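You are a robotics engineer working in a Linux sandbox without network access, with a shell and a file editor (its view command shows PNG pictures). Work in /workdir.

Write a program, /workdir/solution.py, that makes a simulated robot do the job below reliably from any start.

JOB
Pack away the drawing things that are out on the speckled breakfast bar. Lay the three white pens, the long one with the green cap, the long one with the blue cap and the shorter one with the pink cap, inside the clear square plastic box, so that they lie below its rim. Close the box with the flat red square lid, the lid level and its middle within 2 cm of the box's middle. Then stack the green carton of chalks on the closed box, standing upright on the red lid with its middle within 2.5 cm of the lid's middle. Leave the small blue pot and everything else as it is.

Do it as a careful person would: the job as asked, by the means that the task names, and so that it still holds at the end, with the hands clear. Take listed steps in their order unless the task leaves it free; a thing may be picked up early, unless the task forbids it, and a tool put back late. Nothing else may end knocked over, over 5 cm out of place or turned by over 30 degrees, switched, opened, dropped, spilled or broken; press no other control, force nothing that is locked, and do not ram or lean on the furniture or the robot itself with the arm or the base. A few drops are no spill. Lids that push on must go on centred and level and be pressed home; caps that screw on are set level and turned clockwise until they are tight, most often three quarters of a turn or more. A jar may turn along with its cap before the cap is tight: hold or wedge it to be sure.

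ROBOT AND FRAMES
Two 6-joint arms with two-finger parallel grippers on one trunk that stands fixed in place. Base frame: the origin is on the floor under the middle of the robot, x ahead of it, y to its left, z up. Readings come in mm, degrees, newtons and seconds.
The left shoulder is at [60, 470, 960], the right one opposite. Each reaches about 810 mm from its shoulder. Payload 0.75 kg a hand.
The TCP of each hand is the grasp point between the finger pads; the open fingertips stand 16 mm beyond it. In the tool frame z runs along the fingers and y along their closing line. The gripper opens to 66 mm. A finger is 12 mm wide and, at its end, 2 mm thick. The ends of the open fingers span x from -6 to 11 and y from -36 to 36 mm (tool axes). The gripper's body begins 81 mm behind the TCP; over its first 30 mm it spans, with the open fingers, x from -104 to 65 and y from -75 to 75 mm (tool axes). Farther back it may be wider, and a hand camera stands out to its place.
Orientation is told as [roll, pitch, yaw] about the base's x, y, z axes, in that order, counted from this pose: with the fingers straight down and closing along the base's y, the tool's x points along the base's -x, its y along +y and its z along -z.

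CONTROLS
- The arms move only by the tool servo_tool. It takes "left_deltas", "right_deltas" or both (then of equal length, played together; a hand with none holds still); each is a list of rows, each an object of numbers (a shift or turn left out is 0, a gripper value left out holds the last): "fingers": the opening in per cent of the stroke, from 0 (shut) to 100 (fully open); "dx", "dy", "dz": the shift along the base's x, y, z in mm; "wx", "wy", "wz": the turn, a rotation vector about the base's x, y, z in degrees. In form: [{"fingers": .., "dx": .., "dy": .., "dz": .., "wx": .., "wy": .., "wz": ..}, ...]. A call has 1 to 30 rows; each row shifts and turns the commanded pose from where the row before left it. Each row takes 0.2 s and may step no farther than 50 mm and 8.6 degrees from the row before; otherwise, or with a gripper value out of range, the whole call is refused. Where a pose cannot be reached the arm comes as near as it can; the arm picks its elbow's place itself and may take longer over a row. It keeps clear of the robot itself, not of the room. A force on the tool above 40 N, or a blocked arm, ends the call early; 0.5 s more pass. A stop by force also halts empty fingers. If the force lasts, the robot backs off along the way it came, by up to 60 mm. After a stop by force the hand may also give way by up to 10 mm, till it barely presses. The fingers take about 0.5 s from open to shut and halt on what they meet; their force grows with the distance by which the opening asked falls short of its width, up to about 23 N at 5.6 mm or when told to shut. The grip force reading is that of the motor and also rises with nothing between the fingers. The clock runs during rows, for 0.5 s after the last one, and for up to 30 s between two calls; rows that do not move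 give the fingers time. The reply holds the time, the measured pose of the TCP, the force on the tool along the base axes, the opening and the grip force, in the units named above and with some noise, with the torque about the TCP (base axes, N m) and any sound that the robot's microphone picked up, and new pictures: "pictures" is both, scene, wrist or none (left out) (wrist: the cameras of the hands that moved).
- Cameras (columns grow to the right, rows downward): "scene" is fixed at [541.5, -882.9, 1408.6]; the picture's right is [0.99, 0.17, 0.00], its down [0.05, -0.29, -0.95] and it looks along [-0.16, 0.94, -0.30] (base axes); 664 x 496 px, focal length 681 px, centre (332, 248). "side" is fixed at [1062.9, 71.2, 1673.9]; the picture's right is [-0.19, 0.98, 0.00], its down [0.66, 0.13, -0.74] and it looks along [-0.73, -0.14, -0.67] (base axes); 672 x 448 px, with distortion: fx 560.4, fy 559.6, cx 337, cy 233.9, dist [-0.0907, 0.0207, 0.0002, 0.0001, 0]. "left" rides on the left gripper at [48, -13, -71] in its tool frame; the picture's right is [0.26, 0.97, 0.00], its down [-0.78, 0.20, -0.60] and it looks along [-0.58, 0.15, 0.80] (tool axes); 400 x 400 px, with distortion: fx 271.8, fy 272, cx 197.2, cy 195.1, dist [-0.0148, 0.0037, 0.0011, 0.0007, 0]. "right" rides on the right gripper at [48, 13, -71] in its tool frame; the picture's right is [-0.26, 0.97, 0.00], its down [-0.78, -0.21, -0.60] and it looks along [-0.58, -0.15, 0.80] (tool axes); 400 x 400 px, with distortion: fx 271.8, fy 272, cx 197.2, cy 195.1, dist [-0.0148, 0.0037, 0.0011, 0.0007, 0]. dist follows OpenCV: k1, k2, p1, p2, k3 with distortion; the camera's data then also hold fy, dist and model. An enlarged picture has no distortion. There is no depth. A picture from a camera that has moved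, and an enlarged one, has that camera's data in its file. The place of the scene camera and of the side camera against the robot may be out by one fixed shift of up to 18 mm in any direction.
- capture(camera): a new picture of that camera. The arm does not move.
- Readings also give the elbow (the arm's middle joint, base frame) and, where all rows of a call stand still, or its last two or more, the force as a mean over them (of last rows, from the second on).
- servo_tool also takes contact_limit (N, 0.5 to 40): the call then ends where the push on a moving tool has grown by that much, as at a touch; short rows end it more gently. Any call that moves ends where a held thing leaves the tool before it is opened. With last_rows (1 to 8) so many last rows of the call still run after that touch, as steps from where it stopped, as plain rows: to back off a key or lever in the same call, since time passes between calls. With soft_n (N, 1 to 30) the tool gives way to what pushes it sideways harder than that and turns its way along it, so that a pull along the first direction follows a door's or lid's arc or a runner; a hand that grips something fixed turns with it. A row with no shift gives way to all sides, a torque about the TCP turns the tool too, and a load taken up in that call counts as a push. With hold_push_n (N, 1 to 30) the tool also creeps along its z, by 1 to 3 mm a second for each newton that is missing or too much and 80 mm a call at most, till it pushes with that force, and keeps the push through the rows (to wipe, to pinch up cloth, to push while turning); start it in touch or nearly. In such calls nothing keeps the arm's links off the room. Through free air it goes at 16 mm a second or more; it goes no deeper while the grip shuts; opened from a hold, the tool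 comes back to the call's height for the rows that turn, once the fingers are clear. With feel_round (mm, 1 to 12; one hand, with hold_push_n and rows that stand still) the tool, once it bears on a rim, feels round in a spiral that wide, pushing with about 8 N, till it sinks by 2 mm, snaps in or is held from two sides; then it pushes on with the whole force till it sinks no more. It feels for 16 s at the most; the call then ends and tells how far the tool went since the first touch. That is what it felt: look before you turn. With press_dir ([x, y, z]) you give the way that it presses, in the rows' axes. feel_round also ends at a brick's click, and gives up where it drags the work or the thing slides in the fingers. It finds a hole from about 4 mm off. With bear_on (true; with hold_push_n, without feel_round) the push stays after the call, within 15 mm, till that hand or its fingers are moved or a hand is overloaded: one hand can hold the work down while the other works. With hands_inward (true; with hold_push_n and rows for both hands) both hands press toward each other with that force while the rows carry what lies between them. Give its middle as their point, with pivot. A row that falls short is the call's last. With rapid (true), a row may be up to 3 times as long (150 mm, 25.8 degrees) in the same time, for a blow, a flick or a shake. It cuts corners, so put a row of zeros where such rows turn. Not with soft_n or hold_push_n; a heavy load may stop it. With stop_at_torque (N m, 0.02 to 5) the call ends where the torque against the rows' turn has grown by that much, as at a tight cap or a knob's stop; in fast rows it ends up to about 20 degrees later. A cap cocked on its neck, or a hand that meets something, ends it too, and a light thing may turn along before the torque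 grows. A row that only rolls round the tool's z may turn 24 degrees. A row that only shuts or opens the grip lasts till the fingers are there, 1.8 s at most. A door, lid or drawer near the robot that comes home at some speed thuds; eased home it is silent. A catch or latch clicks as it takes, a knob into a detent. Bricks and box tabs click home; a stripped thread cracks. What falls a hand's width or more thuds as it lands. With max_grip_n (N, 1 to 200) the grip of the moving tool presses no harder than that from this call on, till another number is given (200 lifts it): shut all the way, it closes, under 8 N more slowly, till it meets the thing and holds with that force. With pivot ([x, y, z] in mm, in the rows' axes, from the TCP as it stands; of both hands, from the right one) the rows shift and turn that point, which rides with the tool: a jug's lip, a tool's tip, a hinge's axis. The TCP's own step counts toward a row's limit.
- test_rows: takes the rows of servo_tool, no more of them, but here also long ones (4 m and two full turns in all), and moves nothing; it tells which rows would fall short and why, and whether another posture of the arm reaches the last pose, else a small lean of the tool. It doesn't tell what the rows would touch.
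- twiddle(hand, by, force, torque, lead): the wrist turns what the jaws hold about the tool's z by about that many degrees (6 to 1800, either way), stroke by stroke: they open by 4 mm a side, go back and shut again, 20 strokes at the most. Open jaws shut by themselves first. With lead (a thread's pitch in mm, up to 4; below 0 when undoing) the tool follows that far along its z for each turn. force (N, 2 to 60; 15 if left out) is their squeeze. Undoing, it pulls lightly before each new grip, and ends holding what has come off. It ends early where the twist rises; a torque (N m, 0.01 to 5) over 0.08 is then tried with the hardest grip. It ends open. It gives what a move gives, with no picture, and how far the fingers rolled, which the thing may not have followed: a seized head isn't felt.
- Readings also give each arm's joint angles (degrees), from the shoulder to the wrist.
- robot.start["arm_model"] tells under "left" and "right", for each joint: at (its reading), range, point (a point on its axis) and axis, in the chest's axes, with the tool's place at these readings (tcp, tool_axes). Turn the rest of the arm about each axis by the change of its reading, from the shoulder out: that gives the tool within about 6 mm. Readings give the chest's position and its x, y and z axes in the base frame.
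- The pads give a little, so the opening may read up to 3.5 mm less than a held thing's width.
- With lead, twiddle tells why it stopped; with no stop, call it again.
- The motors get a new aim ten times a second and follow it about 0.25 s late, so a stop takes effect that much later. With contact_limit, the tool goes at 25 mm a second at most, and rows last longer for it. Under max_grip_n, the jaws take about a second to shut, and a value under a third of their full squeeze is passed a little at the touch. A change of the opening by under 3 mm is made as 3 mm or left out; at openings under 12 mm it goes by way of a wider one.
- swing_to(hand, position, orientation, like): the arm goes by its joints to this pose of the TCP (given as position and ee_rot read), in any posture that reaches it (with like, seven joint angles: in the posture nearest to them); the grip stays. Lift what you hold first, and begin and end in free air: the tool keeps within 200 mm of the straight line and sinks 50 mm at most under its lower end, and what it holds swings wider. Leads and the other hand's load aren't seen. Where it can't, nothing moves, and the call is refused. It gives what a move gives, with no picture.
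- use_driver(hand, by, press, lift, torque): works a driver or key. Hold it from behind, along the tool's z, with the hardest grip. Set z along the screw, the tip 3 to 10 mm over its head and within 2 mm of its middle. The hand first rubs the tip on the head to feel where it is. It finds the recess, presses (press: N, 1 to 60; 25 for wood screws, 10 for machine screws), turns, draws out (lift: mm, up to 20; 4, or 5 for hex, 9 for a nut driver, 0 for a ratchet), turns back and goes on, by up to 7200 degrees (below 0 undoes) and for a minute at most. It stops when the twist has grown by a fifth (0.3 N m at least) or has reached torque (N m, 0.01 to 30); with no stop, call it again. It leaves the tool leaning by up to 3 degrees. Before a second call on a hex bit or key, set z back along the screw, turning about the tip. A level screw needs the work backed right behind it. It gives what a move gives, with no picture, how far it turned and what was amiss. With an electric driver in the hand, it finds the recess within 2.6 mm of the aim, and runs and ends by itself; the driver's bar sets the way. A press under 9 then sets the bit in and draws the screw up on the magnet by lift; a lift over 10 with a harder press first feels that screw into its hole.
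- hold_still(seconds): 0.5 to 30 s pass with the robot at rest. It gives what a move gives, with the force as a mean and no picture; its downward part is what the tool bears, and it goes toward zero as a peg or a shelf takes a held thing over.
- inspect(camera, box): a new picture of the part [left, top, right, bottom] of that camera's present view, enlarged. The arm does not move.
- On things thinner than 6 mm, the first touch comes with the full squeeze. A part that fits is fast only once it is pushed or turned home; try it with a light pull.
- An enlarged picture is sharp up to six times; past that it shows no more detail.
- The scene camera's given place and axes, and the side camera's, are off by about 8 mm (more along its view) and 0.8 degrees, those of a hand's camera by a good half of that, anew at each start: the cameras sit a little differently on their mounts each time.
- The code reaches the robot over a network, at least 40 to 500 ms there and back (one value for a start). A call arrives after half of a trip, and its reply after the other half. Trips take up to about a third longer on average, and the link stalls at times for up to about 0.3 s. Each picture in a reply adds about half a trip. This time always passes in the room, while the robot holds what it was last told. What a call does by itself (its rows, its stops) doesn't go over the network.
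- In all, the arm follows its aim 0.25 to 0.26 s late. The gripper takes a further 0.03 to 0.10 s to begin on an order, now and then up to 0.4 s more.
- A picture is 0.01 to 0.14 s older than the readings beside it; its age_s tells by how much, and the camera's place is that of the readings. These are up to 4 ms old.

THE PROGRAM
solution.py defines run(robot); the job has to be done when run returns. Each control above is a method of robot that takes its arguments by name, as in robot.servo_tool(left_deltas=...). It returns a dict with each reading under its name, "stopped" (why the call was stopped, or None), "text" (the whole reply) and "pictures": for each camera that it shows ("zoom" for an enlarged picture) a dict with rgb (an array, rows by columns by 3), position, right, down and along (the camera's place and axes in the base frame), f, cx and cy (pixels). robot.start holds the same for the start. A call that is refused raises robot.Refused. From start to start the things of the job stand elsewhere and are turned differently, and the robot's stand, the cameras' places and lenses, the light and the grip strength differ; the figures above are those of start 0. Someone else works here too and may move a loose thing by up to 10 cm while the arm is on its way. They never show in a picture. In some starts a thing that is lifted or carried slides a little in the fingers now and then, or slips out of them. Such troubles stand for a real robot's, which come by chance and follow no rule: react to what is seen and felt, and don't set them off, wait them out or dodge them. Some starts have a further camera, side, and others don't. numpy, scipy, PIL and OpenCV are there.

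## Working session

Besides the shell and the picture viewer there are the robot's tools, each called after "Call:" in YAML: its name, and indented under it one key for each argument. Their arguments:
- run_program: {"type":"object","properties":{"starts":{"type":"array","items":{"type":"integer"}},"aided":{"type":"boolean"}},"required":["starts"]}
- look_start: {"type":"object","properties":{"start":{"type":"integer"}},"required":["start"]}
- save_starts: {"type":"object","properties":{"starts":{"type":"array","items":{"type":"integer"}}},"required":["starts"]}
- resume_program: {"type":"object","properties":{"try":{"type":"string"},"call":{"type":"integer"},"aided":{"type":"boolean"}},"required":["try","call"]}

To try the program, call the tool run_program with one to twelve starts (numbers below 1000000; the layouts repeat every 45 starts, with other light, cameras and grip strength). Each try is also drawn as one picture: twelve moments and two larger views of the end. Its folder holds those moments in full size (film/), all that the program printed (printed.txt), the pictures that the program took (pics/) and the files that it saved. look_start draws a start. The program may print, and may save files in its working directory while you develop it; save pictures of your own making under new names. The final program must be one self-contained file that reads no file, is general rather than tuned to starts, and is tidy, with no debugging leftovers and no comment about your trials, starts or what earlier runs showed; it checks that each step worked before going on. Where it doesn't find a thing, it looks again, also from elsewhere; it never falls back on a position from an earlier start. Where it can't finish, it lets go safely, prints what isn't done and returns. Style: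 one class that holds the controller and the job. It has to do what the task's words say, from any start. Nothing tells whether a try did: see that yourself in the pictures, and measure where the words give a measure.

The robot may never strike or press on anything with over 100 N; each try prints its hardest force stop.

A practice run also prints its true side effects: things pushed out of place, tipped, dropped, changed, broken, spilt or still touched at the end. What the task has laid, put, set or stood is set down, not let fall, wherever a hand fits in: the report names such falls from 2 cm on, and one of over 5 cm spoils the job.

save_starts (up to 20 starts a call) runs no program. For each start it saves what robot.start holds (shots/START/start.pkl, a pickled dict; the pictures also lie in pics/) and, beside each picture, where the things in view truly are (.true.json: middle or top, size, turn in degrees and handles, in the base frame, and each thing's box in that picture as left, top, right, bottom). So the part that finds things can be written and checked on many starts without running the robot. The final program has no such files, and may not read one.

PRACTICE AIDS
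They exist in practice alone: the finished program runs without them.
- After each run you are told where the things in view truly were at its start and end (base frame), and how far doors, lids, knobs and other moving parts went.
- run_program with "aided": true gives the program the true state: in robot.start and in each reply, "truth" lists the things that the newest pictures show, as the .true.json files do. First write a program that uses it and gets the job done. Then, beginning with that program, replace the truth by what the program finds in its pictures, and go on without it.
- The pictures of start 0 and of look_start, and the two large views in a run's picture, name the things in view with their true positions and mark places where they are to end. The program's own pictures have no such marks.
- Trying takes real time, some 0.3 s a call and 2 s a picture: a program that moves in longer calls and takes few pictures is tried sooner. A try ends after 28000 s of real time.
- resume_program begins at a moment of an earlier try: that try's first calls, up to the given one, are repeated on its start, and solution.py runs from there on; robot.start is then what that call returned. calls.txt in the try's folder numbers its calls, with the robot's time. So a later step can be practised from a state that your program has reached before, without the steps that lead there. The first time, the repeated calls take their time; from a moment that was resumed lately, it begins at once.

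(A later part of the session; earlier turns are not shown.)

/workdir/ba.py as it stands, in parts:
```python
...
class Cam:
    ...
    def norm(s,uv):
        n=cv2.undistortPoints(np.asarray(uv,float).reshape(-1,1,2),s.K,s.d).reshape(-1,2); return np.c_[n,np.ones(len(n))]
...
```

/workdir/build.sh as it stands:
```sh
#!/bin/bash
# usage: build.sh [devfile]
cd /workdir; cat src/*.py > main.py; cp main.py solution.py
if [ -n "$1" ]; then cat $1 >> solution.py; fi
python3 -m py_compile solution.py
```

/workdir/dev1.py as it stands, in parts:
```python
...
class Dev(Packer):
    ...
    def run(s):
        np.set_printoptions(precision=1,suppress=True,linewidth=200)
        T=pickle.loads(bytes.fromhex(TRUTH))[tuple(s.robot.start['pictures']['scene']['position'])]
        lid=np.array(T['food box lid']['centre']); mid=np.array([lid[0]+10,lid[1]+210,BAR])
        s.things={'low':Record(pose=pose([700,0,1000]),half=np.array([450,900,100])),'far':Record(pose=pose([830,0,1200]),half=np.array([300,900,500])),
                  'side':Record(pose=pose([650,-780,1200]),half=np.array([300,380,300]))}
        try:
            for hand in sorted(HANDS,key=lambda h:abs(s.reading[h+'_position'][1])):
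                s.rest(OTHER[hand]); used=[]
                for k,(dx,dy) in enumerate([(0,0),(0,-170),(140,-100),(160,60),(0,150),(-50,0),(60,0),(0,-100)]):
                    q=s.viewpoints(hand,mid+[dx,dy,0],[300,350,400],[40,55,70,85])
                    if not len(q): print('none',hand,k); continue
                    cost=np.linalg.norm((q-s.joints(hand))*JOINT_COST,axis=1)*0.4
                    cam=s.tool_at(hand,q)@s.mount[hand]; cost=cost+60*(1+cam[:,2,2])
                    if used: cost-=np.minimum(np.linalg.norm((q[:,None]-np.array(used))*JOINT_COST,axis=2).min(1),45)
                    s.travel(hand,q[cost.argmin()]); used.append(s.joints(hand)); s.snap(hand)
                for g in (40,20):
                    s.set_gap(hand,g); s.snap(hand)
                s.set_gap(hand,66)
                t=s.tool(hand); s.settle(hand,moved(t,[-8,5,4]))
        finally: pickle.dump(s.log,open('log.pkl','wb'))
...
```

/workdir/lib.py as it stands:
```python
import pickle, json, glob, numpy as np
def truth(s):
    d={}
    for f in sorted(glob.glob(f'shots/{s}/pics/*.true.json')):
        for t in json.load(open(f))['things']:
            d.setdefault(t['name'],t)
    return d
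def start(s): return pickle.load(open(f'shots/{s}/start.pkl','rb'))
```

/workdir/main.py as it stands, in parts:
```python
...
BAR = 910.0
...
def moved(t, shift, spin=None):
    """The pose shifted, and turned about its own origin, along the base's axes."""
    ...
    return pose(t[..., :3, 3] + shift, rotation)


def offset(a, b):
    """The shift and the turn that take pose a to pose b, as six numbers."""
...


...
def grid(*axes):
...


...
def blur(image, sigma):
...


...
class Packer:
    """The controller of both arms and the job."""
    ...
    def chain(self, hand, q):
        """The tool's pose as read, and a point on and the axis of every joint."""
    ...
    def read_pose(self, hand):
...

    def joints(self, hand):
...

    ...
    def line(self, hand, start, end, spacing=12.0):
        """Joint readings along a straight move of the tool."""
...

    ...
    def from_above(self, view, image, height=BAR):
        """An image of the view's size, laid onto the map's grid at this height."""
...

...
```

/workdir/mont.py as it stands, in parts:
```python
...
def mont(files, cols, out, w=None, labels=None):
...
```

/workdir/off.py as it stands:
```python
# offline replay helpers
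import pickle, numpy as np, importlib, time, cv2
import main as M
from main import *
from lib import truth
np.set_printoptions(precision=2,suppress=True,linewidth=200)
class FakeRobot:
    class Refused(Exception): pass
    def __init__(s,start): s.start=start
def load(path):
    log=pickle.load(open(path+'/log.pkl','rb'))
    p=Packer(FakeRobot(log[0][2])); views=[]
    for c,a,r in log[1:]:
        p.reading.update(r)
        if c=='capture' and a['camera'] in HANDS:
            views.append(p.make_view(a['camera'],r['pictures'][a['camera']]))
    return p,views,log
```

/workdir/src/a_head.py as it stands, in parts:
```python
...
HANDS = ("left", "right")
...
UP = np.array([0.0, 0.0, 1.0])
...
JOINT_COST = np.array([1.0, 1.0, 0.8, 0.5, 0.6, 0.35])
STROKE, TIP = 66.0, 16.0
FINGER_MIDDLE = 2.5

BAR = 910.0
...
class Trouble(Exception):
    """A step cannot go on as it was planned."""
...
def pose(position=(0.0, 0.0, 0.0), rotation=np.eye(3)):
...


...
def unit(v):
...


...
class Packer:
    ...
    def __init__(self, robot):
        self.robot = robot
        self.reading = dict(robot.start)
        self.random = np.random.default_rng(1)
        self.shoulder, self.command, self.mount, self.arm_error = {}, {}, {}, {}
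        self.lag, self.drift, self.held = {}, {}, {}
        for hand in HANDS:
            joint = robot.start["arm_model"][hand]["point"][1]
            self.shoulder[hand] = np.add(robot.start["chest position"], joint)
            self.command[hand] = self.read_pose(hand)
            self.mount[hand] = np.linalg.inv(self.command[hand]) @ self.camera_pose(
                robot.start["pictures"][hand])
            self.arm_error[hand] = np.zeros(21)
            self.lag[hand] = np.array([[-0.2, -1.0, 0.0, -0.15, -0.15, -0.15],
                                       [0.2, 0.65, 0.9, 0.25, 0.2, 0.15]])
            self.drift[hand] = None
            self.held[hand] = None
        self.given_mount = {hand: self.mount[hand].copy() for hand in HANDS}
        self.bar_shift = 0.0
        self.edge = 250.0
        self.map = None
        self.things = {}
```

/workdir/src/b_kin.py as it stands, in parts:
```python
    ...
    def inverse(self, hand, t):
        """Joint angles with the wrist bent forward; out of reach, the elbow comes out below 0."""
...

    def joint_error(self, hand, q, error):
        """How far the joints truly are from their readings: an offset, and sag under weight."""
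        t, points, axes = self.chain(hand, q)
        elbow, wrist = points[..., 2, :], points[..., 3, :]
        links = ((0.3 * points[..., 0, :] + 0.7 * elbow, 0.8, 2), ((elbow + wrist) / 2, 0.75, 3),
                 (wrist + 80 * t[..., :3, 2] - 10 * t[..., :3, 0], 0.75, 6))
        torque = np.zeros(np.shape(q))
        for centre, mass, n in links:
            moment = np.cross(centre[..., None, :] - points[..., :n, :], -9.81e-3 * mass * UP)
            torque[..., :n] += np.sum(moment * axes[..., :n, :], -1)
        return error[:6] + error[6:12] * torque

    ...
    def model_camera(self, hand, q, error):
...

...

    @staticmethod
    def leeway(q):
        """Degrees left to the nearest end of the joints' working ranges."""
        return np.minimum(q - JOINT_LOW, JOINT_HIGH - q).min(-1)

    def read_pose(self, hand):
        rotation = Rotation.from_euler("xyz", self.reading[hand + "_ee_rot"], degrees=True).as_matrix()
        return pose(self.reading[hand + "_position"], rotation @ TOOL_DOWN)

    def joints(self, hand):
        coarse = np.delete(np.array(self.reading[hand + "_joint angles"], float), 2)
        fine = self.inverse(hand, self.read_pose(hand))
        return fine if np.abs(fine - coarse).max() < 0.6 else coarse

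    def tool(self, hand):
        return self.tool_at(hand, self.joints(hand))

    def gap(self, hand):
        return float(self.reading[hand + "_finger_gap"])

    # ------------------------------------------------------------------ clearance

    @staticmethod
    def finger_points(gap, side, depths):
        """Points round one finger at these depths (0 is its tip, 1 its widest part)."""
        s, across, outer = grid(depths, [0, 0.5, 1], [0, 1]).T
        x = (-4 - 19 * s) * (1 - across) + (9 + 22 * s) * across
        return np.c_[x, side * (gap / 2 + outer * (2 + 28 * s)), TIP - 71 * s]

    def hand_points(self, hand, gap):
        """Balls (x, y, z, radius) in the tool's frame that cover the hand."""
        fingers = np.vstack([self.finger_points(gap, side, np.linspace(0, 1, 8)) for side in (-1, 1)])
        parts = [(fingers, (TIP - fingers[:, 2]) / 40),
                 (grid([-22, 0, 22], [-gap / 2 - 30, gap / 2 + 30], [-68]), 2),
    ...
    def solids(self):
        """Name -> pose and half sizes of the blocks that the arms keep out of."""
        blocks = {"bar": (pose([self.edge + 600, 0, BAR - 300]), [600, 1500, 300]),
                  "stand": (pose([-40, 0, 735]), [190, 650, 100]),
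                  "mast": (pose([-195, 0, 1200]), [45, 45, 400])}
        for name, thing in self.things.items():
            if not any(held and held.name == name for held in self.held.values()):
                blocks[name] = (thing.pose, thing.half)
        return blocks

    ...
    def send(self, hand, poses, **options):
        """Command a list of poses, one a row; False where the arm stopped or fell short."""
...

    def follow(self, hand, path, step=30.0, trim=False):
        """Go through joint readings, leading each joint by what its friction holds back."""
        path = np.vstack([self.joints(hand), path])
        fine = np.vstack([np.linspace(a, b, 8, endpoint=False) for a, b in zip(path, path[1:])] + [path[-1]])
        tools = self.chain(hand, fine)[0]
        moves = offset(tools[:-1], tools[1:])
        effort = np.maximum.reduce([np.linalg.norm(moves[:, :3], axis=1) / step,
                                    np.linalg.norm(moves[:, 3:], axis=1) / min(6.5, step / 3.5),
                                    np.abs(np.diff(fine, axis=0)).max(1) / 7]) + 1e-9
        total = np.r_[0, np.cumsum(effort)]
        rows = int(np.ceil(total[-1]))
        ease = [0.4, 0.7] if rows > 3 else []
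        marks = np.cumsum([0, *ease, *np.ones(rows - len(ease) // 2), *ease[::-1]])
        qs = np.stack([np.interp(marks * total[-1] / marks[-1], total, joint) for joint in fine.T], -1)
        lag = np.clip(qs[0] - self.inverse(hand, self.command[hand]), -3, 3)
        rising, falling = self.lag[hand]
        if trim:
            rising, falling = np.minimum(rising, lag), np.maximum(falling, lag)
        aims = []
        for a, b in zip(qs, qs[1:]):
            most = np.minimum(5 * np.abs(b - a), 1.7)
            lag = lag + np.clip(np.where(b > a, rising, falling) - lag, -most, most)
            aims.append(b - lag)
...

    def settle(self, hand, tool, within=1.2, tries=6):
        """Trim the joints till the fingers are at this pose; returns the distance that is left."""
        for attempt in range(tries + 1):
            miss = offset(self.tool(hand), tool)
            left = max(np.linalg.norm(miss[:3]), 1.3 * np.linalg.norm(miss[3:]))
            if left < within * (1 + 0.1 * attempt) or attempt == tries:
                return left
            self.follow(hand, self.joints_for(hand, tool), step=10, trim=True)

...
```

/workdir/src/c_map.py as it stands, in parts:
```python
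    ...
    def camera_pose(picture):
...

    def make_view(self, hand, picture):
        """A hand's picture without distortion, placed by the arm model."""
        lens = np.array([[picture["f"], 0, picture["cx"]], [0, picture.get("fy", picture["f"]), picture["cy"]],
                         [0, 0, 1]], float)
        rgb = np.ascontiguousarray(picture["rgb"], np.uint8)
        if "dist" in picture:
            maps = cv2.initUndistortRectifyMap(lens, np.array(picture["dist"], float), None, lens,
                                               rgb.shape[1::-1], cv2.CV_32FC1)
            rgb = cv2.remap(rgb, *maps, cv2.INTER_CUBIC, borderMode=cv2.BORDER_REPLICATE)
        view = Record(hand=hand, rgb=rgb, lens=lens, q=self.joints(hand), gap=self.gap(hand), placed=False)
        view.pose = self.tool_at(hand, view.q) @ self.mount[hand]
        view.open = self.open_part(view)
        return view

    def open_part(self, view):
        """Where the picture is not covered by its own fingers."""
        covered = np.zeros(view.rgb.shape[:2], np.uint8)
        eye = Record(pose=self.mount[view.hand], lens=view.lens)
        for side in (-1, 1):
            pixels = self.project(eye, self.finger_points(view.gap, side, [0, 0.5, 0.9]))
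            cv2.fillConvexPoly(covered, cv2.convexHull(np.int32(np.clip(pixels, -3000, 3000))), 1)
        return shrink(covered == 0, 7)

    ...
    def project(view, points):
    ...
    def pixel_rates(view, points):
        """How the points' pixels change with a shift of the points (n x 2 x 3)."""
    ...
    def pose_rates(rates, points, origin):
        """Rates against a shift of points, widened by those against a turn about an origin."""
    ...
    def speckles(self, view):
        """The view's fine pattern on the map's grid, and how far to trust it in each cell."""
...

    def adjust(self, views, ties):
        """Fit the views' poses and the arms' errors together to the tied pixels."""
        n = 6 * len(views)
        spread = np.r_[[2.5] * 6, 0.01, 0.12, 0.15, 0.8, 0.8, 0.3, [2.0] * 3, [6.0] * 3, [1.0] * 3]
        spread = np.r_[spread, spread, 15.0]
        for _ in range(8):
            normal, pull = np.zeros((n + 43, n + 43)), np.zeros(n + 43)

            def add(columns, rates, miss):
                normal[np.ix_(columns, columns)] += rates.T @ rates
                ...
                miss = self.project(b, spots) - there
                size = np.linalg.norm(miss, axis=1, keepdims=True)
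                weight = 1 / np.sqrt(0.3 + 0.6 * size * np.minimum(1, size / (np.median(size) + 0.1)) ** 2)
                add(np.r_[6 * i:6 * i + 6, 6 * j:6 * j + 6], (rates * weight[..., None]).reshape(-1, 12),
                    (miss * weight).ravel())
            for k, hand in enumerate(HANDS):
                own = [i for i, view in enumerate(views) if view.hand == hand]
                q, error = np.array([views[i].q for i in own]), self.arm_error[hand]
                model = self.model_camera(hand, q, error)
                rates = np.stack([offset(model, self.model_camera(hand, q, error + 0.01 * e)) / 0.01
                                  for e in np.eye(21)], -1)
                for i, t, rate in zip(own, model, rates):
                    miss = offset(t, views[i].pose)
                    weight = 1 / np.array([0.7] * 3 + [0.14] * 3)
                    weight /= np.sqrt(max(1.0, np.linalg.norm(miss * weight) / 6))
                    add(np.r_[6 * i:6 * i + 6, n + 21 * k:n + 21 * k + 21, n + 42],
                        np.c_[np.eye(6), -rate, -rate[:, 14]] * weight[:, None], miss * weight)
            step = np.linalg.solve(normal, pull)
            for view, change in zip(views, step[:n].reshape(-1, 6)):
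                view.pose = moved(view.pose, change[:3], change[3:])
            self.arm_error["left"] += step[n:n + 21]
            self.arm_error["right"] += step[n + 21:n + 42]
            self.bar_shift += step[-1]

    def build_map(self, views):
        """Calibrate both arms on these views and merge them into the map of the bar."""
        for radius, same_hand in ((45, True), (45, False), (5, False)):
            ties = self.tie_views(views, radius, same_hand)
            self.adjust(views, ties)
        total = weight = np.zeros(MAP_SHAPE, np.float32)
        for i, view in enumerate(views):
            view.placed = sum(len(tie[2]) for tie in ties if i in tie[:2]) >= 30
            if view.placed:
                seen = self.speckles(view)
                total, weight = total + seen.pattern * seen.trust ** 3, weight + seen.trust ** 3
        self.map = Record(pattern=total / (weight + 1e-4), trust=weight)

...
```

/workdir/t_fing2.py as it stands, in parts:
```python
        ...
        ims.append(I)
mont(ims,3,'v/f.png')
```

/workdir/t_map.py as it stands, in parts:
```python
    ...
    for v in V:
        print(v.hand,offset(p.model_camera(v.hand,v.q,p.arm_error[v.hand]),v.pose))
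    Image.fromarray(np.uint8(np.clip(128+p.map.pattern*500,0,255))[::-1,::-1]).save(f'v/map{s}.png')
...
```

```bash
cd /workdir; cat > t_lag2.py <<'EOF'
from off import *
import sys
for s in (0,4):
    log=pickle.load(open(f'runs/006_start{s}/log.pkl','rb')); p=Packer(FakeRobot(log[0][2]))
    for c,a,r in log[1:]:
        if c!='servo_tool': continue
        h='left' if 'left_deltas' in a else 'right'; q0=p.joints(h); cmd=[p.command[h]]; t0=p.reading['time']
        for row in a[h+'_deltas']:
            cmd.append(moved(cmd[-1],[row.get(k,0) for k in('dx','dy','dz')],[row.get(k,0) for k in('wx','wy','wz')]))
        p.command[h]=cmd[-1]; p.reading.update(r); q=p.joints(h)
        o=offset(cmd[-1],p.read_pose(h))
        print(s,h[0],'%2d'%(len(cmd)-1),'dt %.1f'%(r['time']-t0),np.round(cmd[-1][:3,3]).astype(int),'z',cmd[-1][:3,2],'miss',np.round(o,1),'tool',np.round(o[3:]@cmd[-1][:3,:3],1), r[h+'_joint angles'][2])
print(log[3][2]['text'])
EOF
python3 t_lag2.py | cut -c1-170 | awk 'NR<32 || NR>62'
```

```text
0 r  9 dt 2.7 [ 213 -399 1170] z [ 0.19  0.08 -0.98] miss [ 1.9 -0.2  1.7 -0.   0.5 -0.3] tool [-0.1  0.5  0.3] 0.0
0 l 13 dt 3.7 [ 370  167 1207] z [ 0.09 -0.51 -0.85] miss [-2.   1.7 -0.6  1.  -0.2  0.3] tool [-0.4 -0.9 -0.1] 0.0
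0 l 15 dt 4.8 [ 429   32 1214] z [ 0.4  -0.53 -0.75] miss [ 0.4  2.  -2.8  1.6  0.4  0.5] tool [ 0.4 -1.7  0.1] 0.0
0 l 10 dt 3.6 [ 424   12 1174] z [ 0.68 -0.36 -0.64] miss [  4.   -4.7 -22.1   2.6   1.3   1.1] tool [-1.2 -2.8  0.6] 0.0
0 l  9 dt 3.7 [ 445  174 1173] z [ 0.68 -0.36 -0.64] miss [  2.7  -2.1 -13.2   1.7   1.3   0.7] tool [-1.3 -1.9  0.2] 0.0
0 l 11 dt 4.1 [ 435  353 1180] z [ 0.44 -0.51 -0.74] miss [  4.2   2.  -11.8   1.1   2.1   0.6] tool [-0.7 -2.1 -1.1] 0.0
0 l 17 dt 5.3 [ 380  277 1198] z [-0.2  -0.74 -0.64] miss [-0.9  4.2  0.6  0.6  0.2  1.4] tool [ 0.3 -0.9 -1.2] 0.0
0 l 30 dt 7.9 [ 459  220 1162] z [ 0.43  0.22 -0.88] miss [-2.9  4.3  4.7 -0.4  1.3  0.5] tool [ 1.  -1.1 -0.3] 0.0
0 l  3 dt 1.5 [ 467  214 1158] z [ 0.46  0.24 -0.86] miss [-2.6  3.  -0.2  0.4  1.8  0.8] tool [ 1.9 -0.8  0. ] 0.0
0 l 17 dt 5.2 [ 327   54 1203] z [ 0.8  -0.19 -0.57] miss [  1.6  -6.7 -14.2   2.7   1.4   1. ] tool [ 1.1 -2.7  1.3] 0.0
0 l  2 dt 2.2 [ 327   54 1203] z [ 0.8  -0.19 -0.57] miss [  1.6  -6.7 -13.9   2.6   1.    1.1] tool [ 1.4 -2.4  1.3] 0.0
0 l  2 dt 2.3 [ 327   54 1203] z [ 0.8  -0.19 -0.57] miss [  1.3  -6.5 -14.    2.9   1.    0.9] tool [ 1.3 -2.4  1.6] 0.0
0 l  2 dt 2.1 [ 327   54 1203] z [ 0.8  -0.19 -0.57] miss [  1.1  -6.3 -13.7   2.7   1.    0.9] tool [ 1.2 -2.3  1.5] 0.0
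0 l  3 dt 1.6 [ 317   65 1204] z [ 0.8  -0.15 -0.58] miss [  1.5  -7.1 -13.2   2.8   0.9   0.7] tool [ 1.2 -2.2  1.7] 0.0
0 l  2 dt 1.4 [ 319   60 1207] z [ 0.8  -0.18 -0.57] miss [  0.   -7.9 -13.7   2.7   0.9   0.8] tool [ 1.2 -2.2  1.6] 0.0
0 l 30 dt 7.0 [ 237  385 1176] z [ 0.23 -0.05 -0.97] miss [ 2.5 -0.2  3.  -0.4  0.7 -0.9] tool [0.9 0.1 0.7] 0.0
0 l  5 dt 2.0 [ 209  399 1170] z [ 0.18 -0.09 -0.98] miss [ 1.3  1.   2.3 -0.3  0.1 -0.3] tool [ 0.4 -0.   0.2] 0.0
0 r 23 dt 5.6 [ 403   47 1192] z [ 0.15  0.81 -0.57] miss [ 1.1 -0.5 -7.2 -1.8  0.6 -0.3] tool [ 0.8 -1.8  0.4] 0.0
0 r 10 dt 3.8 [ 344  -57 1205] z [ 0.46  0.61 -0.64] miss [  4.8   6.1 -16.9  -2.7   1.3  -0.4] tool [ 1.3 -2.7 -0.2] 0.0
0 r  9 dt 3.4 [ 424   29 1162] z [ 0.45  0.6  -0.66] miss [-1.2  1.9 -7.2 -1.4  0.6 -0.5] tool [ 1.1 -1.2  0.1] 0.0
0 r 13 dt 4.4 [ 318    7 1165] z [-0.15  0.74 -0.65] miss [-0.8  0.1 -1.7 -0.9 -0.2 -1. ] tool [ 0.5 -1.1  0.6] 0.0
0 r 30 dt 7.9 [ 429  -26 1191] z [ 0.61  0.33 -0.72] miss [ 0.5 -1.1 -5.7 -0.5  1.5  0.4] tool [-1.2 -1.1 -0.1] 0.0
0 r  6 dt 2.2 [ 441    1 1160] z [ 0.7   0.27 -0.66] miss [-0.2 -0.6 -3.1 -0.3  1.4 -0.1] tool [-0.8 -1.2  0.2] 0.0
0 r 12 dt 4.1 [ 374  -43 1202] z [ 0.65  0.51 -0.56] miss [  5.    6.4 -19.6  -2.6   2.   -0.3] tool [-0.6 -3.2 -0.5] 0.0
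0 r  2 dt 2.2 [ 374  -43 1202] z [ 0.65  0.51 -0.56] miss [  4.1   6.9 -19.2  -2.5   1.9  -0.4] tool [-0.7 -3.  -0.5] 0.0
0 r  2 dt 2.3 [ 374  -43 1202] z [ 0.65  0.51 -0.56] miss [  3.1   7.1 -19.9  -2.5   2.3   0.1] tool [-0.1 -3.3 -0.5] 0.0
0 r  2 dt 2.5 [ 374  -43 1202] z [ 0.65  0.51 -0.56] miss [  4.    6.5 -19.3  -2.6   1.8  -0.1] tool [-0.5 -3.  -0.7] 0.0
0 r  3 dt 1.6 [ 369  -36 1202] z [ 0.65  0.49 -0.58] miss [ 1.3  0.8 -4.9 -1.3  1.   0. ] tool [-0.2 -1.5 -0.3] 0.0
0 r  3 dt 1.5 [ 371  -27 1179] z [ 0.64  0.48 -0.6 ] miss [ 1.  -0.5  1.3 -0.9  1.  -0.3] tool [-0.2 -1.4  0.1] 0.0
0 r  2 dt 1.4 [ 369  -31 1187] z [ 0.64  0.49 -0.59] miss [  3.4   4.4 -14.8  -2.4   1.6  -0.2] tool [-0.6 -2.8 -0.6] 0.0
0 r  3 dt 1.6 [ 367  -38 1212] z [ 0.65  0.51 -0.57] miss [  3.6   8.9 -23.6  -3.2   1.9  -0. ] tool [-0.7 -3.5 -1.1] 0.0
taken
```

```bash
cd /workdir; cat > t_lag3.py <<'EOF'
from off import *
from scipy.optimize import least_squares
rows=[r for r in pickle.load(open('lag.pkl','rb')) if r[2]>=6]
log=pickle.load(open(f'runs/006_start0/log.pkl','rb')); p=Packer(FakeRobot(log[0][2]))
Q=np.array([r[3] for r in rows]); run=np.array([r[5] for r in rows]); lag=np.array([r[6] for r in rows]); tq=np.array([r[7] for r in rows]); S=np.array([r[0] for r in rows])
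J=np.array([np.stack([offset(p.chain(r[1],r[3])[0],p.chain(r[1],r[3]+.01*e)[0])/.01 for e in np.eye(6)],-1) for r in rows])  # mm,deg per deg
sg=np.clip(run/2.0,-1,1)
print(len(rows),'raw std',lag.std(0))
def show(name,f,x0):
    def res(x):
        e=np.einsum('nij,nj->ni',J,f(x)-lag); return (e*[1,1,1,4,4,4]).ravel()
    s=least_squares(res,x0,loss='soft_l1',f_scale=2); e=np.einsum('nij,nj->ni',J,f(s.x)-lag)
    print(name,s.x,'\n   joint',(f(s.x)-lag).std(0),'cart',e.std(0)); return s.x,f(s.x)-lag
show('fric+sag',lambda x:-x[:6]*sg+x[6:12]*tq,np.zeros(12))
def f2(x):
    base=-x[:6]*sg+x[6:12]*tq; return base+np.linalg.solve(J,np.tile(np.r_[0,0,x[12],0,0,0],(len(J),1))[...,None])[...,0]
show('+z offset',f2,np.zeros(13))
def f3(x):
    base=-x[:6]*sg+x[6:12]*tq; c=np.einsum('nij,nj->ni',J,base)*np.r_[[x[12]]*3,1,1,1]; return np.linalg.solve(J,c[...,None])[...,0]
show('pos scaled',f3,np.r_[np.ones(12)*.1,1])
def f4(x):
    base=-x[:6]*sg+x[6:12]*tq; s=np.einsum('nij,nj->ni',J,x[6:12]*tq)*np.r_[[x[12]]*3,0,0,0]; return base-np.linalg.solve(J,s[...,None])[...,0]
show('sag comp',f4,np.r_[np.ones(12)*.1,0.5])
def f5(x):
    base=-x[:6]*sg+x[6:12]*tq; W=np.r_[[1/17.45]*3,[x[13]]*3]; H=np.einsum('nij,i,nik->njk',J,W**2,J)
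    return base+x[12]**2*np.linalg.solve(H,base[...,None])[...,0]
show('dls',f5,np.r_[np.ones(12)*.1,0.05,.3])
def f6(x):
    base=-(x[:6]+x[13:19]*np.abs(tq))*sg+x[6:12]*tq; return base+np.linalg.solve(J,np.tile(np.r_[0,0,x[12],0,0,0],(len(J),1))[...,None])[...,0]
x,e=show('+z offset, load fric',f6,np.zeros(19))
for s in set(S): print(s,e[S==s].mean(0),e[S==s].std(0))
EOF
python3 t_lag3.py
```

```text
106 raw std [0.55 1.08 0.89 1.14 0.79 0.98]
fric+sag [ 0.14  1.04  0.41  0.11  0.26  0.22 26.52  0.2  -0.13  2.16  2.79  5.18] 
   joint [0.54 0.59 0.85 0.92 0.67 0.91] cart [1.17 1.55 3.5  0.68 0.52 0.48]
+z offset [ 0.16  1.04  0.42  0.11  0.25  0.24 -4.46  0.19  0.07  2.15  1.44  2.29  4.13] 
   joint [0.54 0.59 0.76 0.87 0.64 0.72] cart [1.15 1.49 3.47 0.58 0.5  0.45]
pos scaled [   0.16    1.25    0.54    0.11    0.29    0.22 -162.97    0.23   -0.1     2.28    2.41    4.4     0.81] 
   joint [0.54 0.54 0.72 0.9  0.62 0.8 ] cart [1.14 1.54 3.6  0.62 0.53 0.47]
sag comp [  0.14   1.03   0.43   0.1    0.28   0.24 384.33   0.25  -0.09   2.4    1.89   3.17   0.31] 
   joint [0.54 0.54 0.76 0.87 0.65 0.71] cart [1.13 1.52 3.64 0.58 0.49 0.46]
dls [ 0.14  1.01  0.42  0.11  0.24  0.2  37.02  0.18 -0.08  1.99  2.12  6.34  0.03  0.11] 
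   joint [0.54 0.53 0.75 0.86 0.66 0.77] cart [1.13 1.52 3.61 0.65 0.52 0.44]
+z offset, load fric [ 0.16  0.45  0.52  0.14  0.08  0.34  4.59  0.19  0.12  2.14  1.02  1.32  4.24 10.06  0.1  -0.03 -0.31  0.57 -4.73] 
   joint [0.54 0.55 0.77 0.87 0.65 0.74] cart [1.12 1.43 3.3  0.55 0.46 0.46]
0 [ 0.05  0.15 -0.16  0.33  0.13 -0.11] [0.53 0.56 0.59 0.91 0.65 0.7 ]
2 [-0.23  0.13 -0.14  0.59  0.25 -0.4 ] [0.51 0.47 0.59 0.98 0.57 0.85]
4 [-0.32  0.06  0.11  0.96  0.03 -0.76] [0.5  0.44 0.74 0.82 0.67 0.65]
6 [-0.13  0.4  -0.42  0.55  0.28 -0.14] [0.5  0.61 0.84 0.82 0.61 0.65]
9 [-0.14  0.28 -0.45  0.53  0.32 -0.14] [0.62 0.68 0.96 0.83 0.69 0.76]
12 [-0.17  0.18 -0.4   0.55  0.36 -0.42] [0.47 0.46 0.64 0.71 0.62 0.59]
```

```bash
cd /workdir; cat >> t_lag3.py <<'EOF'
print('-----')
H=np.array([r[1]=='left' for r in rows]); T=np.array([p.chain(r[1],r[3])[0] for r in rows]); M_=np.where(H,-1,1)
def cart(c): return np.linalg.solve(J,c[...,None])[...,0]
def f7(x):
    base=-x[:6]*sg+x[6:12]*tq; return base+cart(np.tile(x[12:18],(len(J),1)))
show('+const cart',f7,np.zeros(18))
def f8(x):
    base=-x[:6]*sg+x[6:12]*tq; return base+x[12:18]+x[18:24]*Q/100
show('+const joint+spring',f8,np.zeros(24))
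def f9(x):
    base=-x[:6]*sg+x[6:12]*tq; c=np.c_[T[:,:3,:3]@x[12:15],T[:,:3,:3]@x[15:18]]; return base+cart(c)
show('+const tool',f9,np.zeros(18))
G=np.unique(S*2+H,return_inverse=True)[1]
def f10(x):
    base=-x[:6]*sg+x[6:12]*tq; return base+cart(x[12:].reshape(-1,6)[G])
def show2(name,f,x0):
    def res(x):
        e=np.einsum('nij,nj->ni',J,f(x)-lag); return np.r_[(e*[1,1,1,4,4,4]).ravel(),x[12:]*.01]
    s=least_squares(res,x0,loss='soft_l1',f_scale=2); e=np.einsum('nij,nj->ni',J,f(s.x)-lag)
    print(name,s.x[:12],'\n   joint',(f(s.x)-lag).std(0),'cart',e.std(0)); return s.x
x=show2('per arm cart',f10,np.zeros(12+6*(G.max()+1))); print(x[12:].reshape(-1,6))
EOF
python3 t_lag3.py | sed -n '/-----/,$p'
```

```text
-----
+const cart [  0.21   1.08   0.43   0.2    0.26   0.27 -11.19   0.2    0.18   2.05   1.03   9.35  -0.79  -0.49   6.96  -0.01  -0.67  -0.12] 
   joint [0.59 0.53 0.76 0.8  0.64 0.66] cart [1.2  1.49 3.44 0.59 0.53 0.33]
+const joint+spring [  0.18   1.12   0.4    0.12   0.22   0.28 -16.     0.82  -0.01  -8.88   0.08   3.03   0.    -3.06   0.06  -0.27   1.54   0.15   0.33  -5.79  -0.38  -8.02  -1.18   0.19] 
   joint [0.52 0.57 0.88 0.73 0.69 0.82] cart [1.27 1.55 3.33 0.51 0.42 0.35]
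+const tool [ 0.17  1.04  0.39  0.1   0.26  0.24  4.1   0.2   0.06  0.06 -0.13  1.64  0.99 -0.2  -3.42 -0.26 -0.89 -0.06] 
   joint [0.36 0.54 0.89 0.42 0.63 0.41] cart [1.2  1.51 3.49 0.32 0.38 0.23]
per arm cart [  0.2    1.12   0.45   0.13   0.23   0.22 -84.41   0.22   0.14   1.76   0.58  -0.67] 
   joint [0.52 0.5  0.63 0.63 0.57 0.6 ] cart [1.1  1.18 3.27 0.54 0.4  0.28]
[[-0.86 -0.43  5.73  0.06 -0.16 -0.17]
 [-1.27  2.36  7.09  0.05 -0.47  0.55]
 [-1.15 -1.09  5.77 -0.16 -0.57 -0.58]
 [-0.85  0.17  4.38  0.16  0.04  0.16]
 [-1.27 -1.54  7.34 -0.13 -0.8  -0.73]
 [-1.28  0.05  5.97  0.13 -0.16  0.31]
 [-2.45 -2.48  8.08 -0.16 -0.83 -0.57]
 [-0.67  0.53  5.81  0.14 -0.11  0.1 ]
 [-1.41 -1.49  7.08 -0.08 -0.8  -0.53]
 [-1.59  0.09  4.83  0.2   0.01  0.15]
 [-1.25 -1.01  5.34 -0.12 -0.5  -0.38]
 [-1.32 -0.24  5.56  0.05 -0.21  0.15]]
```

```bash
cd /workdir; cat >> t_lag3.py <<'EOF'
print('=====')
def f11(x):
    base=-x[:6]*sg+x[6:12]*tq; o=x[12:].reshape(-1,6)[G]; return base+cart(np.c_[o[:,:3],np.einsum('nij,nj->ni',T[:,:3,:3],o[:,3:])])
x=show2('per arm pos base, rot tool',f11,np.zeros(12+6*(G.max()+1)))
for g,o in zip(np.unique(S*2+H),x[12:].reshape(-1,6)):
    st=pickle.load(open(f'runs/006_start{g//2}/log.pkl','rb'))[0][2]; h='left' if g%2 else 'right'
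    print(g//2,h,o,st[h+'_position'],st[h+'_ee_rot'])
def f12(x):
    base=-(x[:6]+x[18:24]*np.abs(tq))*sg+x[6:12]*tq; return base+cart(np.c_[np.tile(x[12:15],(len(T),1)),T[:,:3,:3]@x[15:18]])
show('common',f12,np.zeros(24))
EOF
python3 t_lag3.py | sed -n '/=====/,$p'
```

```text
=====
per arm pos base, rot tool [  0.19   1.11   0.44   0.12   0.25   0.23 111.06   0.22   0.1    0.67  -0.24  -1.44] 
   joint [0.18 0.36 0.53 0.2  0.38 0.27] cart [1.08 1.11 3.27 0.26 0.26 0.14]
0 right [-1.39 -1.07  4.21  0.01 -0.81  0.06] [300.3, -470.1, 1158.6] [0.1, 0.3, -0.3]
0 left [-1.87  2.82  5.61  0.59 -0.82 -0.05] [279.5, 217.3, 1173.6] [0.4, 0.4, 0.0]
2 right [-1.76 -1.58  4.05 -0.55 -0.66  0.  ] [300.8, -291.7, 1174.0] [-0.3, 0.3, 0.0]
2 left [-1.25  0.8   2.83 -0.25 -0.86 -0.25] [300.3, 469.8, 1170.6] [0.1, 0.4, 0.1]
4 right [-1.82 -2.14  5.87 -0.74 -0.79  0.08] [285.4, -210.4, 1173.2] [-0.4, 0.3, 0.1]
4 left [-1.74  0.68  4.45 -0.02 -0.67 -0.16] [300.4, 469.8, 1169.9] [0.1, 0.4, 0.0]
6 right [-2.86 -2.98  6.87 -0.75 -0.74  0.04] [296.5, -194.3, 1172.4] [-0.5, 0.4, 0.0]
6 left [-1.04  1.17  4.28 -0.17 -0.89 -0.08] [300.4, 470.4, 1169.0] [0.0, 0.5, 0.0]
9 right [-1.78 -2.09  5.83 -0.82 -0.65 -0.02] [279.6, -217.9, 1173.2] [-0.5, 0.3, 0.1]
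9 left [-1.98  0.71  3.34 -0.2  -0.77 -0.17] [300.4, 469.9, 1170.6] [0.1, 0.3, -0.2]
12 right [-1.83 -1.42  4.09 -0.35 -0.8   0.04] [309.2, -350.2, 1174.2] [-0.3, 0.3, -0.1]
12 left [-1.78  0.46  3.89  0.05 -0.67 -0.08] [300.5, 469.7, 1170.9] [0.0, 0.4, 0.0]
common [ 0.16  0.56  0.23  0.11  0.4   0.34 -7.82  0.18  0.14  0.86 -0.01  1.14 -0.83 -0.47  3.56 -0.29 -0.79 -0.06  2.48  0.09  0.06 -0.21 -0.54 -3.88] 
   joint [0.4  0.48 0.85 0.44 0.61 0.45] cart [1.04 1.46 3.37 0.3  0.36 0.24]
```

```bash
cd /workdir; python3 - <<'EOF'
import re
a=open('src/a_head.py').read()
a=a.replace('''STROKE, TIP = 66.0, 16.0
FINGER_MIDDLE = 2.5
''','''FRICTION = np.array([0.17, 0.5, 0.4, 0.1, 0.22, 0.2])
FRICTION_PER_TORQUE = np.array([0.0, 0.085, 0.0, 0.0, 0.0, 0.0])
SAG = np.array([0.0, 0.21, 0.1, 0.7, 0.5, 0.0])
STROKE, TIP, FINGER_MIDDLE = 66.0, 16.0, 3.0
''')
i=a.index("        self.shoulder, self.command, self.mount")
a=a[:i]+'''        self.shoulder, self.command, self.given_mount = {}, {}, {}
        for hand in HANDS:
            joint = robot.start["arm_model"][hand]["point"][1]
            self.shoulder[hand] = np.add(robot.start["chest position"], joint)
            self.command[hand] = self.read_pose(hand)
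            self.given_mount[hand] = np.linalg.inv(self.command[hand]) @ self.camera_pose(
                robot.start["pictures"][hand])
        self.arm_error = {hand: np.zeros(21) for hand in HANDS}
        self.slack = {hand: np.zeros(6) for hand in HANDS}
        self.drift, self.held, self.tint = (dict.fromkeys(HANDS) for _ in range(3))
        self.bar_shift = 0.0
        self.edge = 250.0
        self.map = None
        self.things = {}
        self.fences = {}
'''
open('src/a_head.py','w').write(a)

b=open('src/b_kin.py').read()
i=b.index("    def joint_error"); j=b.index("    @staticmethod\n    def leeway")
b=b[:i]+'''    def weight_torque(self, hand, q):
        t, points, axes = self.chain(hand, q)
        elbow, wrist = points[..., 2, :], points[..., 3, :]
        links = ((0.3 * points[..., 0, :] + 0.7 * elbow, 0.8, 2), ((elbow + wrist) / 2, 0.75, 3),
                 (wrist + 80 * t[..., :3, 2] - 10 * t[..., :3, 0], 0.75, 6))
        torque = np.zeros(np.shape(q))
        for centre, mass, n in links:
            moment = np.cross(centre[..., None, :] - points[..., :n, :], -9.81e-3 * mass * UP)
            torque[..., :n] += np.sum(moment * axes[..., :n, :], -1)
        return torque

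    def joint_error(self, hand, q, error):
        """How far the joints truly are from their readings: an offset, and bending under weight."""
        return error[:6] + error[6:12] * self.weight_torque(hand, q)

    def mount(self, hand, error=None):
        """The pose of the hand's camera in the tool's frame."""
        error = self.arm_error[hand] if error is None else error
        return moved(self.given_mount[hand], error[15:18], error[18:21])

    def model_tool(self, hand, q, error):
        t = self.chain(hand, q + self.joint_error(hand, q, error))[0]
        return moved(t, error[12:15] + self.bar_shift * UP)

    def local_drift(self, hand, q):
        """What the hand's last picture added to the arm model; it fades away from there."""
        if self.drift[hand] is None:
            return np.zeros(np.shape(q))
        at, drift = self.drift[hand]
        return drift * np.exp(-np.sum(((q - at) * JOINT_COST / 45) ** 2, -1))[..., None]

    def tool_at(self, hand, q):
        """Where the fingers truly are at these joint readings."""
        drift = self.local_drift(hand, q)
        return moved(self.model_tool(hand, q, self.arm_error[hand]), drift[..., :3], drift[..., 3:])

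    def joints_for(self, hand, tool):
        """The joint readings at which the fingers truly are at this pose."""
        error = self.arm_error[hand]
        q = self.inverse(hand, tool) - error[:6]
        for _ in range(2):
            drift = self.local_drift(hand, q)
            bare = moved(tool, -drift[..., :3] - error[12:15] - self.bar_shift * UP, -drift[..., 3:])
            q = self.inverse(hand, bare) - self.joint_error(hand, q, error)
        return q

'''+b[j:]
i=b.index("        lag = np.clip(qs[0]"); j=b.index("    def settle")
b=b[:i]+'''        slack = [self.slack[hand]]
        for change in np.diff(qs, axis=0):
            slack.append(np.clip(slack[-1] + change / 0.15, -1, 1))
        torque = self.weight_torque(hand, qs)
        lag = SAG * torque - np.array(slack) * (FRICTION + FRICTION_PER_TORQUE * np.abs(torque))
        aims, last = self.chain(hand, qs - lag)[0], self.command[hand]
        aims = pose(aims[:, :3, 3] + last[:3, 3] - aims[0, :3, 3], aims[:, :3, :3] @ aims[0, :3, :3].T @ last[:3, :3])
        poses = []
        for t in aims[1:]:
            move = offset(last, t)
            n = int(max(np.linalg.norm(move[:3]) / 48, np.linalg.norm(move[3:]) / 8.3)) + 1
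            poses += [moved(last, move[:3] * k / n, move[3:] * k / n) for k in range(1, n + 1)]
            last = t
        self.slack[hand] = slack[-1]
        if not self.send(hand, poses + [last]):
            raise Trouble(f"the {hand} arm was stopped on its way")

'''+b[j:]
b=b.replace("def follow(self, hand, path, step=30.0, trim=False):","def follow(self, hand, path, step=30.0):").replace(", step=10, trim=True)",", step=10)")
b=b.replace('''                self.command[hand] = self.read_pose(hand)
                return False''','''                self.command[hand], self.slack[hand] = self.read_pose(hand), np.zeros(6)
                return False''')
b=b.replace('''        x = (-4 - 19 * s) * (1 - across) + (9 + 22 * s) * across
        return np.c_[x, side * (gap / 2 + outer * (2 + 28 * s)), TIP - 71 * s]''','''        x = (-2 - (26 - 8 * outer) * s) * (1 - across) + (8 + (23 - 8 * outer) * s) * across
        return np.c_[x, side * (gap / 2 + 7 * s + outer * (2 + 23 * s)), TIP - 71 * s]''')
b=b.replace('''        for name, thing in self.things.items():
            if not any(''','''        blocks.update(self.fences)
        for name, thing in self.things.items():
            if not any(''')
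open('src/b_kin.py','w').write(b)

c=open('src/c_map.py').read()
c=c.replace("self.mount[hand]","self.mount(hand)").replace("self.mount[view.hand]","self.mount(view.hand)")
c=c.replace('''                model = self.model_camera(hand, q, error)
                rates = np.stack([offset(model, self.model_camera(hand, q, error + 0.01 * e)) / 0.01
                                  for e in np.eye(21)], -1)
''','''                model, *others = (self.model_tool(hand, q, e) @ self.mount(hand, e)
                                  for e in error + 0.01 * np.eye(22, 21, -1))
                rates = np.stack([offset(model, other) / 0.01 for other in others], -1)
''')
c=c.replace('''            to_tool = np.linalg.inv(self.mount(hand))
            model = self.model_camera(hand, view.q, self.arm_error[hand])
            self.drift[hand] = (view.q, offset(model @ to_tool, view.pose @ to_tool))
''','''            model = self.model_tool(hand, view.q, self.arm_error[hand])
            self.drift[hand] = (view.q, offset(model, view.pose @ np.linalg.inv(self.mount(hand))))
''')
c=c.replace('''    def adjust(self, views, ties):
        """Fit the views' poses and the arms' errors together to the tied pixels."""''','''    @staticmethod
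    def find_steps(image, pixels, normals, reach):
        """How far along each normal the image falls most steeply, and by how much."""
        along = np.arange(-reach - 1.5, reach + 1.6, 0.5)[:, None, None]
        aside = np.array([-1.5, -0.5, 0.5, 1.5])[:, None] * (normals[:, None, None, ::-1] * [1, -1])
        spots = np.float32(pixels[:, None, None] + along * normals[:, None, None] + aside)
        profile = cv2.remap(image, spots.reshape(len(pixels), -1, 2), None, cv2.INTER_LINEAR,
                            borderMode=cv2.BORDER_REPLICATE).reshape(spots.shape[:3]).mean(-1)
        fall = profile[:, :-4] - profile[:, 4:]
        best = 1 + (fall[:, 1:-1] * (1 - 0.3 * np.abs(along[3:-3, 0, 0]) / reach)).argmax(1)
        low, top, high = (fall[np.arange(len(fall)), best + k] for k in (-1, 0, 1))
        part = np.clip((high - low) / np.maximum(4 * top - 2 * low - 2 * high, 1e-6), -1, 1)
        return (best - 1 + part) / 2 - reach, top

    def finger_edges(self, hand, views):
        """Points on the open fingers' outline, and where the hand's pictures show that outline."""
        own = [view for view in views if view.hand == hand]
        light = np.sort([view.rgb.max(-1) for view in own], 0)[-3:].mean(0).astype(np.float32)
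        eye, found = Record(pose=self.mount(hand), lens=own[0].lens), []
        for side in (-1, 1):
            body = self.project(eye, np.array([FINGER_MIDDLE, side * (STROKE / 2 + 3), 4]))
            for start, run in (([-1.9, 0, 0], [9.9, 0, 0]), ([-1.9, 0, 0], [-14.5, 4, -40]), ([8, 2, 0], [3.3, 6.6, -16])):
                points = (start + np.linspace(0.2, 0.85, 8)[:, None] * run + [0, STROKE / 2, TIP]) * [1, side, 1]
                pixels = self.project(eye, points)
                normal = unit(pixels[-1] - pixels[0])[::-1] * [1, -1]
                normals = np.tile(normal * np.sign(normal @ (pixels[0] - body)), (len(points), 1))
                shift, fall = self.find_steps(-light, pixels, normals, 9)
                good = (fall > 15) & (np.abs(pixels - 200).max(1) < 188)
                found.append(np.c_[points, pixels + shift[:, None] * normals, normals][good])
        return eye, np.vstack(found)

    def adjust(self, views, ties, fingers):
        """Fit the views' poses and the arms' errors together to the tied pixels and the fingers' edges."""''')
c=c.replace('''                        np.c_[np.eye(6), -rate, -rate[:, 14]] * weight[:, None], miss * weight)
''','''                        np.c_[np.eye(6), -rate, -rate[:, 14]] * weight[:, None], miss * weight)
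                if fingers:
                    eye, edges = fingers[hand]
                    eye.pose, (points, pixels, normals) = self.mount(hand), np.split(edges, [3, 5], 1)
                    rates = -self.pose_rates(self.pixel_rates(eye, points), points, eye.pose[:3, 3])
                    miss = np.sum((self.project(eye, points) - pixels) * normals, 1)
                    weight = 1 / np.sqrt(2 + miss ** 2)
                    add(n + 21 * k + np.arange(15, 21), np.sum(rates * (normals * weight[:, None])[..., None], 1),
                        miss * weight)
''')
c=c.replace('''            self.adjust(views, ties)
''','''            self.adjust(views, ties, {hand: self.finger_edges(hand, views) for hand in HANDS if radius < 10})
''')
c=c.replace('''                seen = self.speckles(view)
''','''                view.open = self.open_part(view)
                seen = self.speckles(view)
''')
open('src/c_map.py','w').write(c)
EOF
sed -i 's/p.model_camera(v.hand,v.q,p.arm_error\[v.hand\])/p.model_tool(v.hand,v.q,p.arm_error[v.hand])@p.mount(v.hand)/' t_map.py
./build.sh; cat > t_prep.py <<'EOF'
from off import *
out={}
for s in (0,2,4,6,9,12):
    p,views,log=load(f'runs/006_start{s}')
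    V=[v for v in views if v.gap>60]; p.build_map(V)
    for h in HANDS:
        eye,e=p.finger_edges(h,V); m=np.sum((p.project(eye,e[:,:3])-e[:,3:5])*e[:,5:],1)
        print(s,h,p.arm_error[h][15:],len(e),'rms %.2f'%m.std(), np.abs([offset(p.model_tool(h,v.q,p.arm_error[h])@p.mount(h),v.pose) for v in V if v.hand==h]).max(0))
    pickle.dump((p,V),open(f'v/prep{s}.pkl','wb'))
EOF
python3 t_prep.py
```

```text
0 left [-11.68   2.7    5.26   0.18  -0.22   0.02] 48 rms 0.17 [0.39 0.64 0.4  0.09 0.04 0.11]
0 right [ 5.76  4.46 -2.23  0.47 -0.21  0.38] 48 rms 0.12 [0.25 0.26 0.66 0.04 0.03 0.08]
2 left [-0.59  3.89  8.04  0.1  -0.13  0.41] 48 rms 0.11 [0.27 0.37 0.23 0.04 0.08 0.04]
2 right [-8.71 -2.58  2.32  0.29  0.11  0.  ] 48 rms 0.14 [0.39 0.31 0.46 0.04 0.05 0.06]
4 left [-6.06  7.83  4.6   0.17  0.23 -0.39] 48 rms 0.15 [0.81 0.44 1.69 0.09 0.08 0.11]
4 right [-3.52 -0.29 -1.47 -0.2  -0.29 -0.01] 48 rms 0.11 [0.93 0.29 0.62 0.15 0.11 0.08]
6 left [-0.11 -2.39  1.39 -0.03 -0.38  0.2 ] 48 rms 0.15 [0.16 0.42 0.17 0.06 0.05 0.03]
6 right [ 0.28  4.36 -6.92 -0.41  0.24 -0.01] 48 rms 0.10 [0.3  0.35 0.45 0.09 0.05 0.15]
9 left [-1.09  2.83 -3.69 -0.37  0.08 -0.3 ] 48 rms 0.13 [0.18 0.47 0.27 0.07 0.05 0.05]
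9 right [-2.36  0.34 -2.12 -0.12  0.22 -0.28] 48 rms 0.11 [0.33 0.31 0.62 0.11 0.04 0.08]
12 left [ 4.94 -2.31 -7.25 -0.41  0.62  0.35] 48 rms 0.14 [0.42 0.55 0.45 0.05 0.09 0.12]
12 right [ 3.36  4.3  -6.43  0.35 -0.13 -0.53] 48 rms 0.11 [0.5  0.25 0.25 0.07 0.04 0.07]
```

```bash
cd /workdir; cat > t_col.py <<'EOF'
from off import *
from mont import mont
import matplotlib; matplotlib.use('Agg'); import matplotlib.pyplot as plt
fig,ax=plt.subplots(2,3,figsize=(18,11))
for a_,s in zip(ax.ravel(),(0,2,4,6,9,12)):
    p,V=pickle.load(open(f'v/prep{s}.pkl','rb')); T=truth(s)
    c=lambda n:np.array(T[n]['centre'],float)
    parts={'lid':(c('food box lid')+grid([-50,0,50],[-50,0,50],[6]),'r'),'box':(c('food box')+grid([-40,0,40],[-40,0,40],[0]),'gray'),
     'carton':(c('chalks box')+grid([0],[0],[-70,-40,0,40,70,85]),'g'),'gcap':(c('green felt pen')+grid([-55,-45],[0],[0]),'lime'),'bcap':(c('blue felt pen')+grid([-55,-45],[0],[0]),'b'),
     'pcap':(c('pink marker pen')+grid([0],[-38,-32],[0]),'magenta'),'barrel':(np.vstack([c('green felt pen')+grid([0,30],[0],[0]),c('blue felt pen')+grid([0,30],[0],[0]),c('pink marker pen')+grid([0],[0,25],[0])]),'c'),
     'bar':(np.r_[c('pink marker pen')[:2],BAR]+grid([0,40],[90,130,170],[0]),'orange')}
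    for h in HANDS:
        own=[v for v in V if v.hand==h]
        L=[np.log(blur(v.rgb.astype(np.float32),.8)+8) for v in own]; CH=[np.dstack([l[...,0]-l[...,1],l[...,2]-l[...,1]]) for l in L]
        ref=np.median(np.vstack([p.from_above(v,ch)[p.speckles(v).trust>0.5] for v,ch in zip(own,CH)]),0); print(s,h,ref)
        for v,ch in zip(own,CH):
            for n,(P,col) in parts.items():
                uv=np.int32(np.round(p.project(v,P))); ok=(uv>=0).all(1)&(uv<400).all(1); uv=uv[ok]; uv=uv[v.open[uv[:,1],uv[:,0]]]
                d=ch[uv[:,1],uv[:,0]]-ref; a_.scatter(d[:,0],d[:,1],c=col,s=8,marker='o' if h=='left' else 'x')
    a_.set_xlim(-1.4,1.8);a_.set_ylim(-.8,1.2);a_.grid();a_.set_title(s)
plt.tight_layout();plt.savefig('v/f.png',dpi=80)
EOF
python3 t_col.py
```

```text
Traceback (most recent call last):
  File "/workdir/t_col.py", line 3, in <module>
    import matplotlib; matplotlib.use('Agg'); import matplotlib.pyplot as plt
    ^^^^^^^^^^^^^^^^^
ModuleNotFoundError: No module named 'matplotlib'
```

```bash
cd /workdir; python3 - <<'EOF'
s=open('t_col.py').read()
s=s.replace("import matplotlib; matplotlib.use('Agg'); import matplotlib.pyplot as plt\nfig,ax=plt.subplots(2,3,figsize=(18,11))\nfor a_,s in zip(ax.ravel(),(0,2,4,6,9,12)):",
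"""COL={'r':(0,0,255),'gray':(90,90,90),'g':(0,120,0),'lime':(0,255,0),'b':(255,0,0),'magenta':(255,0,255),'c':(200,200,0),'orange':(0,160,255)}
ims=[]; px=lambda x,y:(int((x+1.4)*160),int((1.2-y)*160))
for s in (0,2,4,6,9,12):
    I=np.full((320,512,3),255,np.uint8); ims.append(I)
    for g in np.arange(-1.5,2,.5): cv2.line(I,px(g,-2),px(g,2),(200 if g else 0,)*3); cv2.line(I,px(-2,g),px(2,g),(200 if g else 0,)*3)""")
s=s.replace("a_.scatter(d[:,0],d[:,1],c=col,s=8,marker='o' if h=='left' else 'x')","[cv2.circle(I,px(*e),2,COL[col],1) for e in d]")
s=s[:s.index("    a_.set_xlim")]+"mont(ims,3,'v/f.png')\n"
open('t_col.py','w').write(s)
EOF
python3 t_col.py
```

```text
0 left [ 0.08 -0.25]
0 right [ 0.07 -0.24]
2 left [ 0.06 -0.2 ]
2 right [ 0.08 -0.22]
4 left [ 0.11 -0.25]
4 right [ 0.06 -0.24]
6 left [ 0.06 -0.21]
6 right [ 0.11 -0.24]
9 left [ 0.02 -0.14]
9 right [ 0.05 -0.16]
12 left [ 0.02 -0.18]
12 right [ 0.03 -0.19]
```

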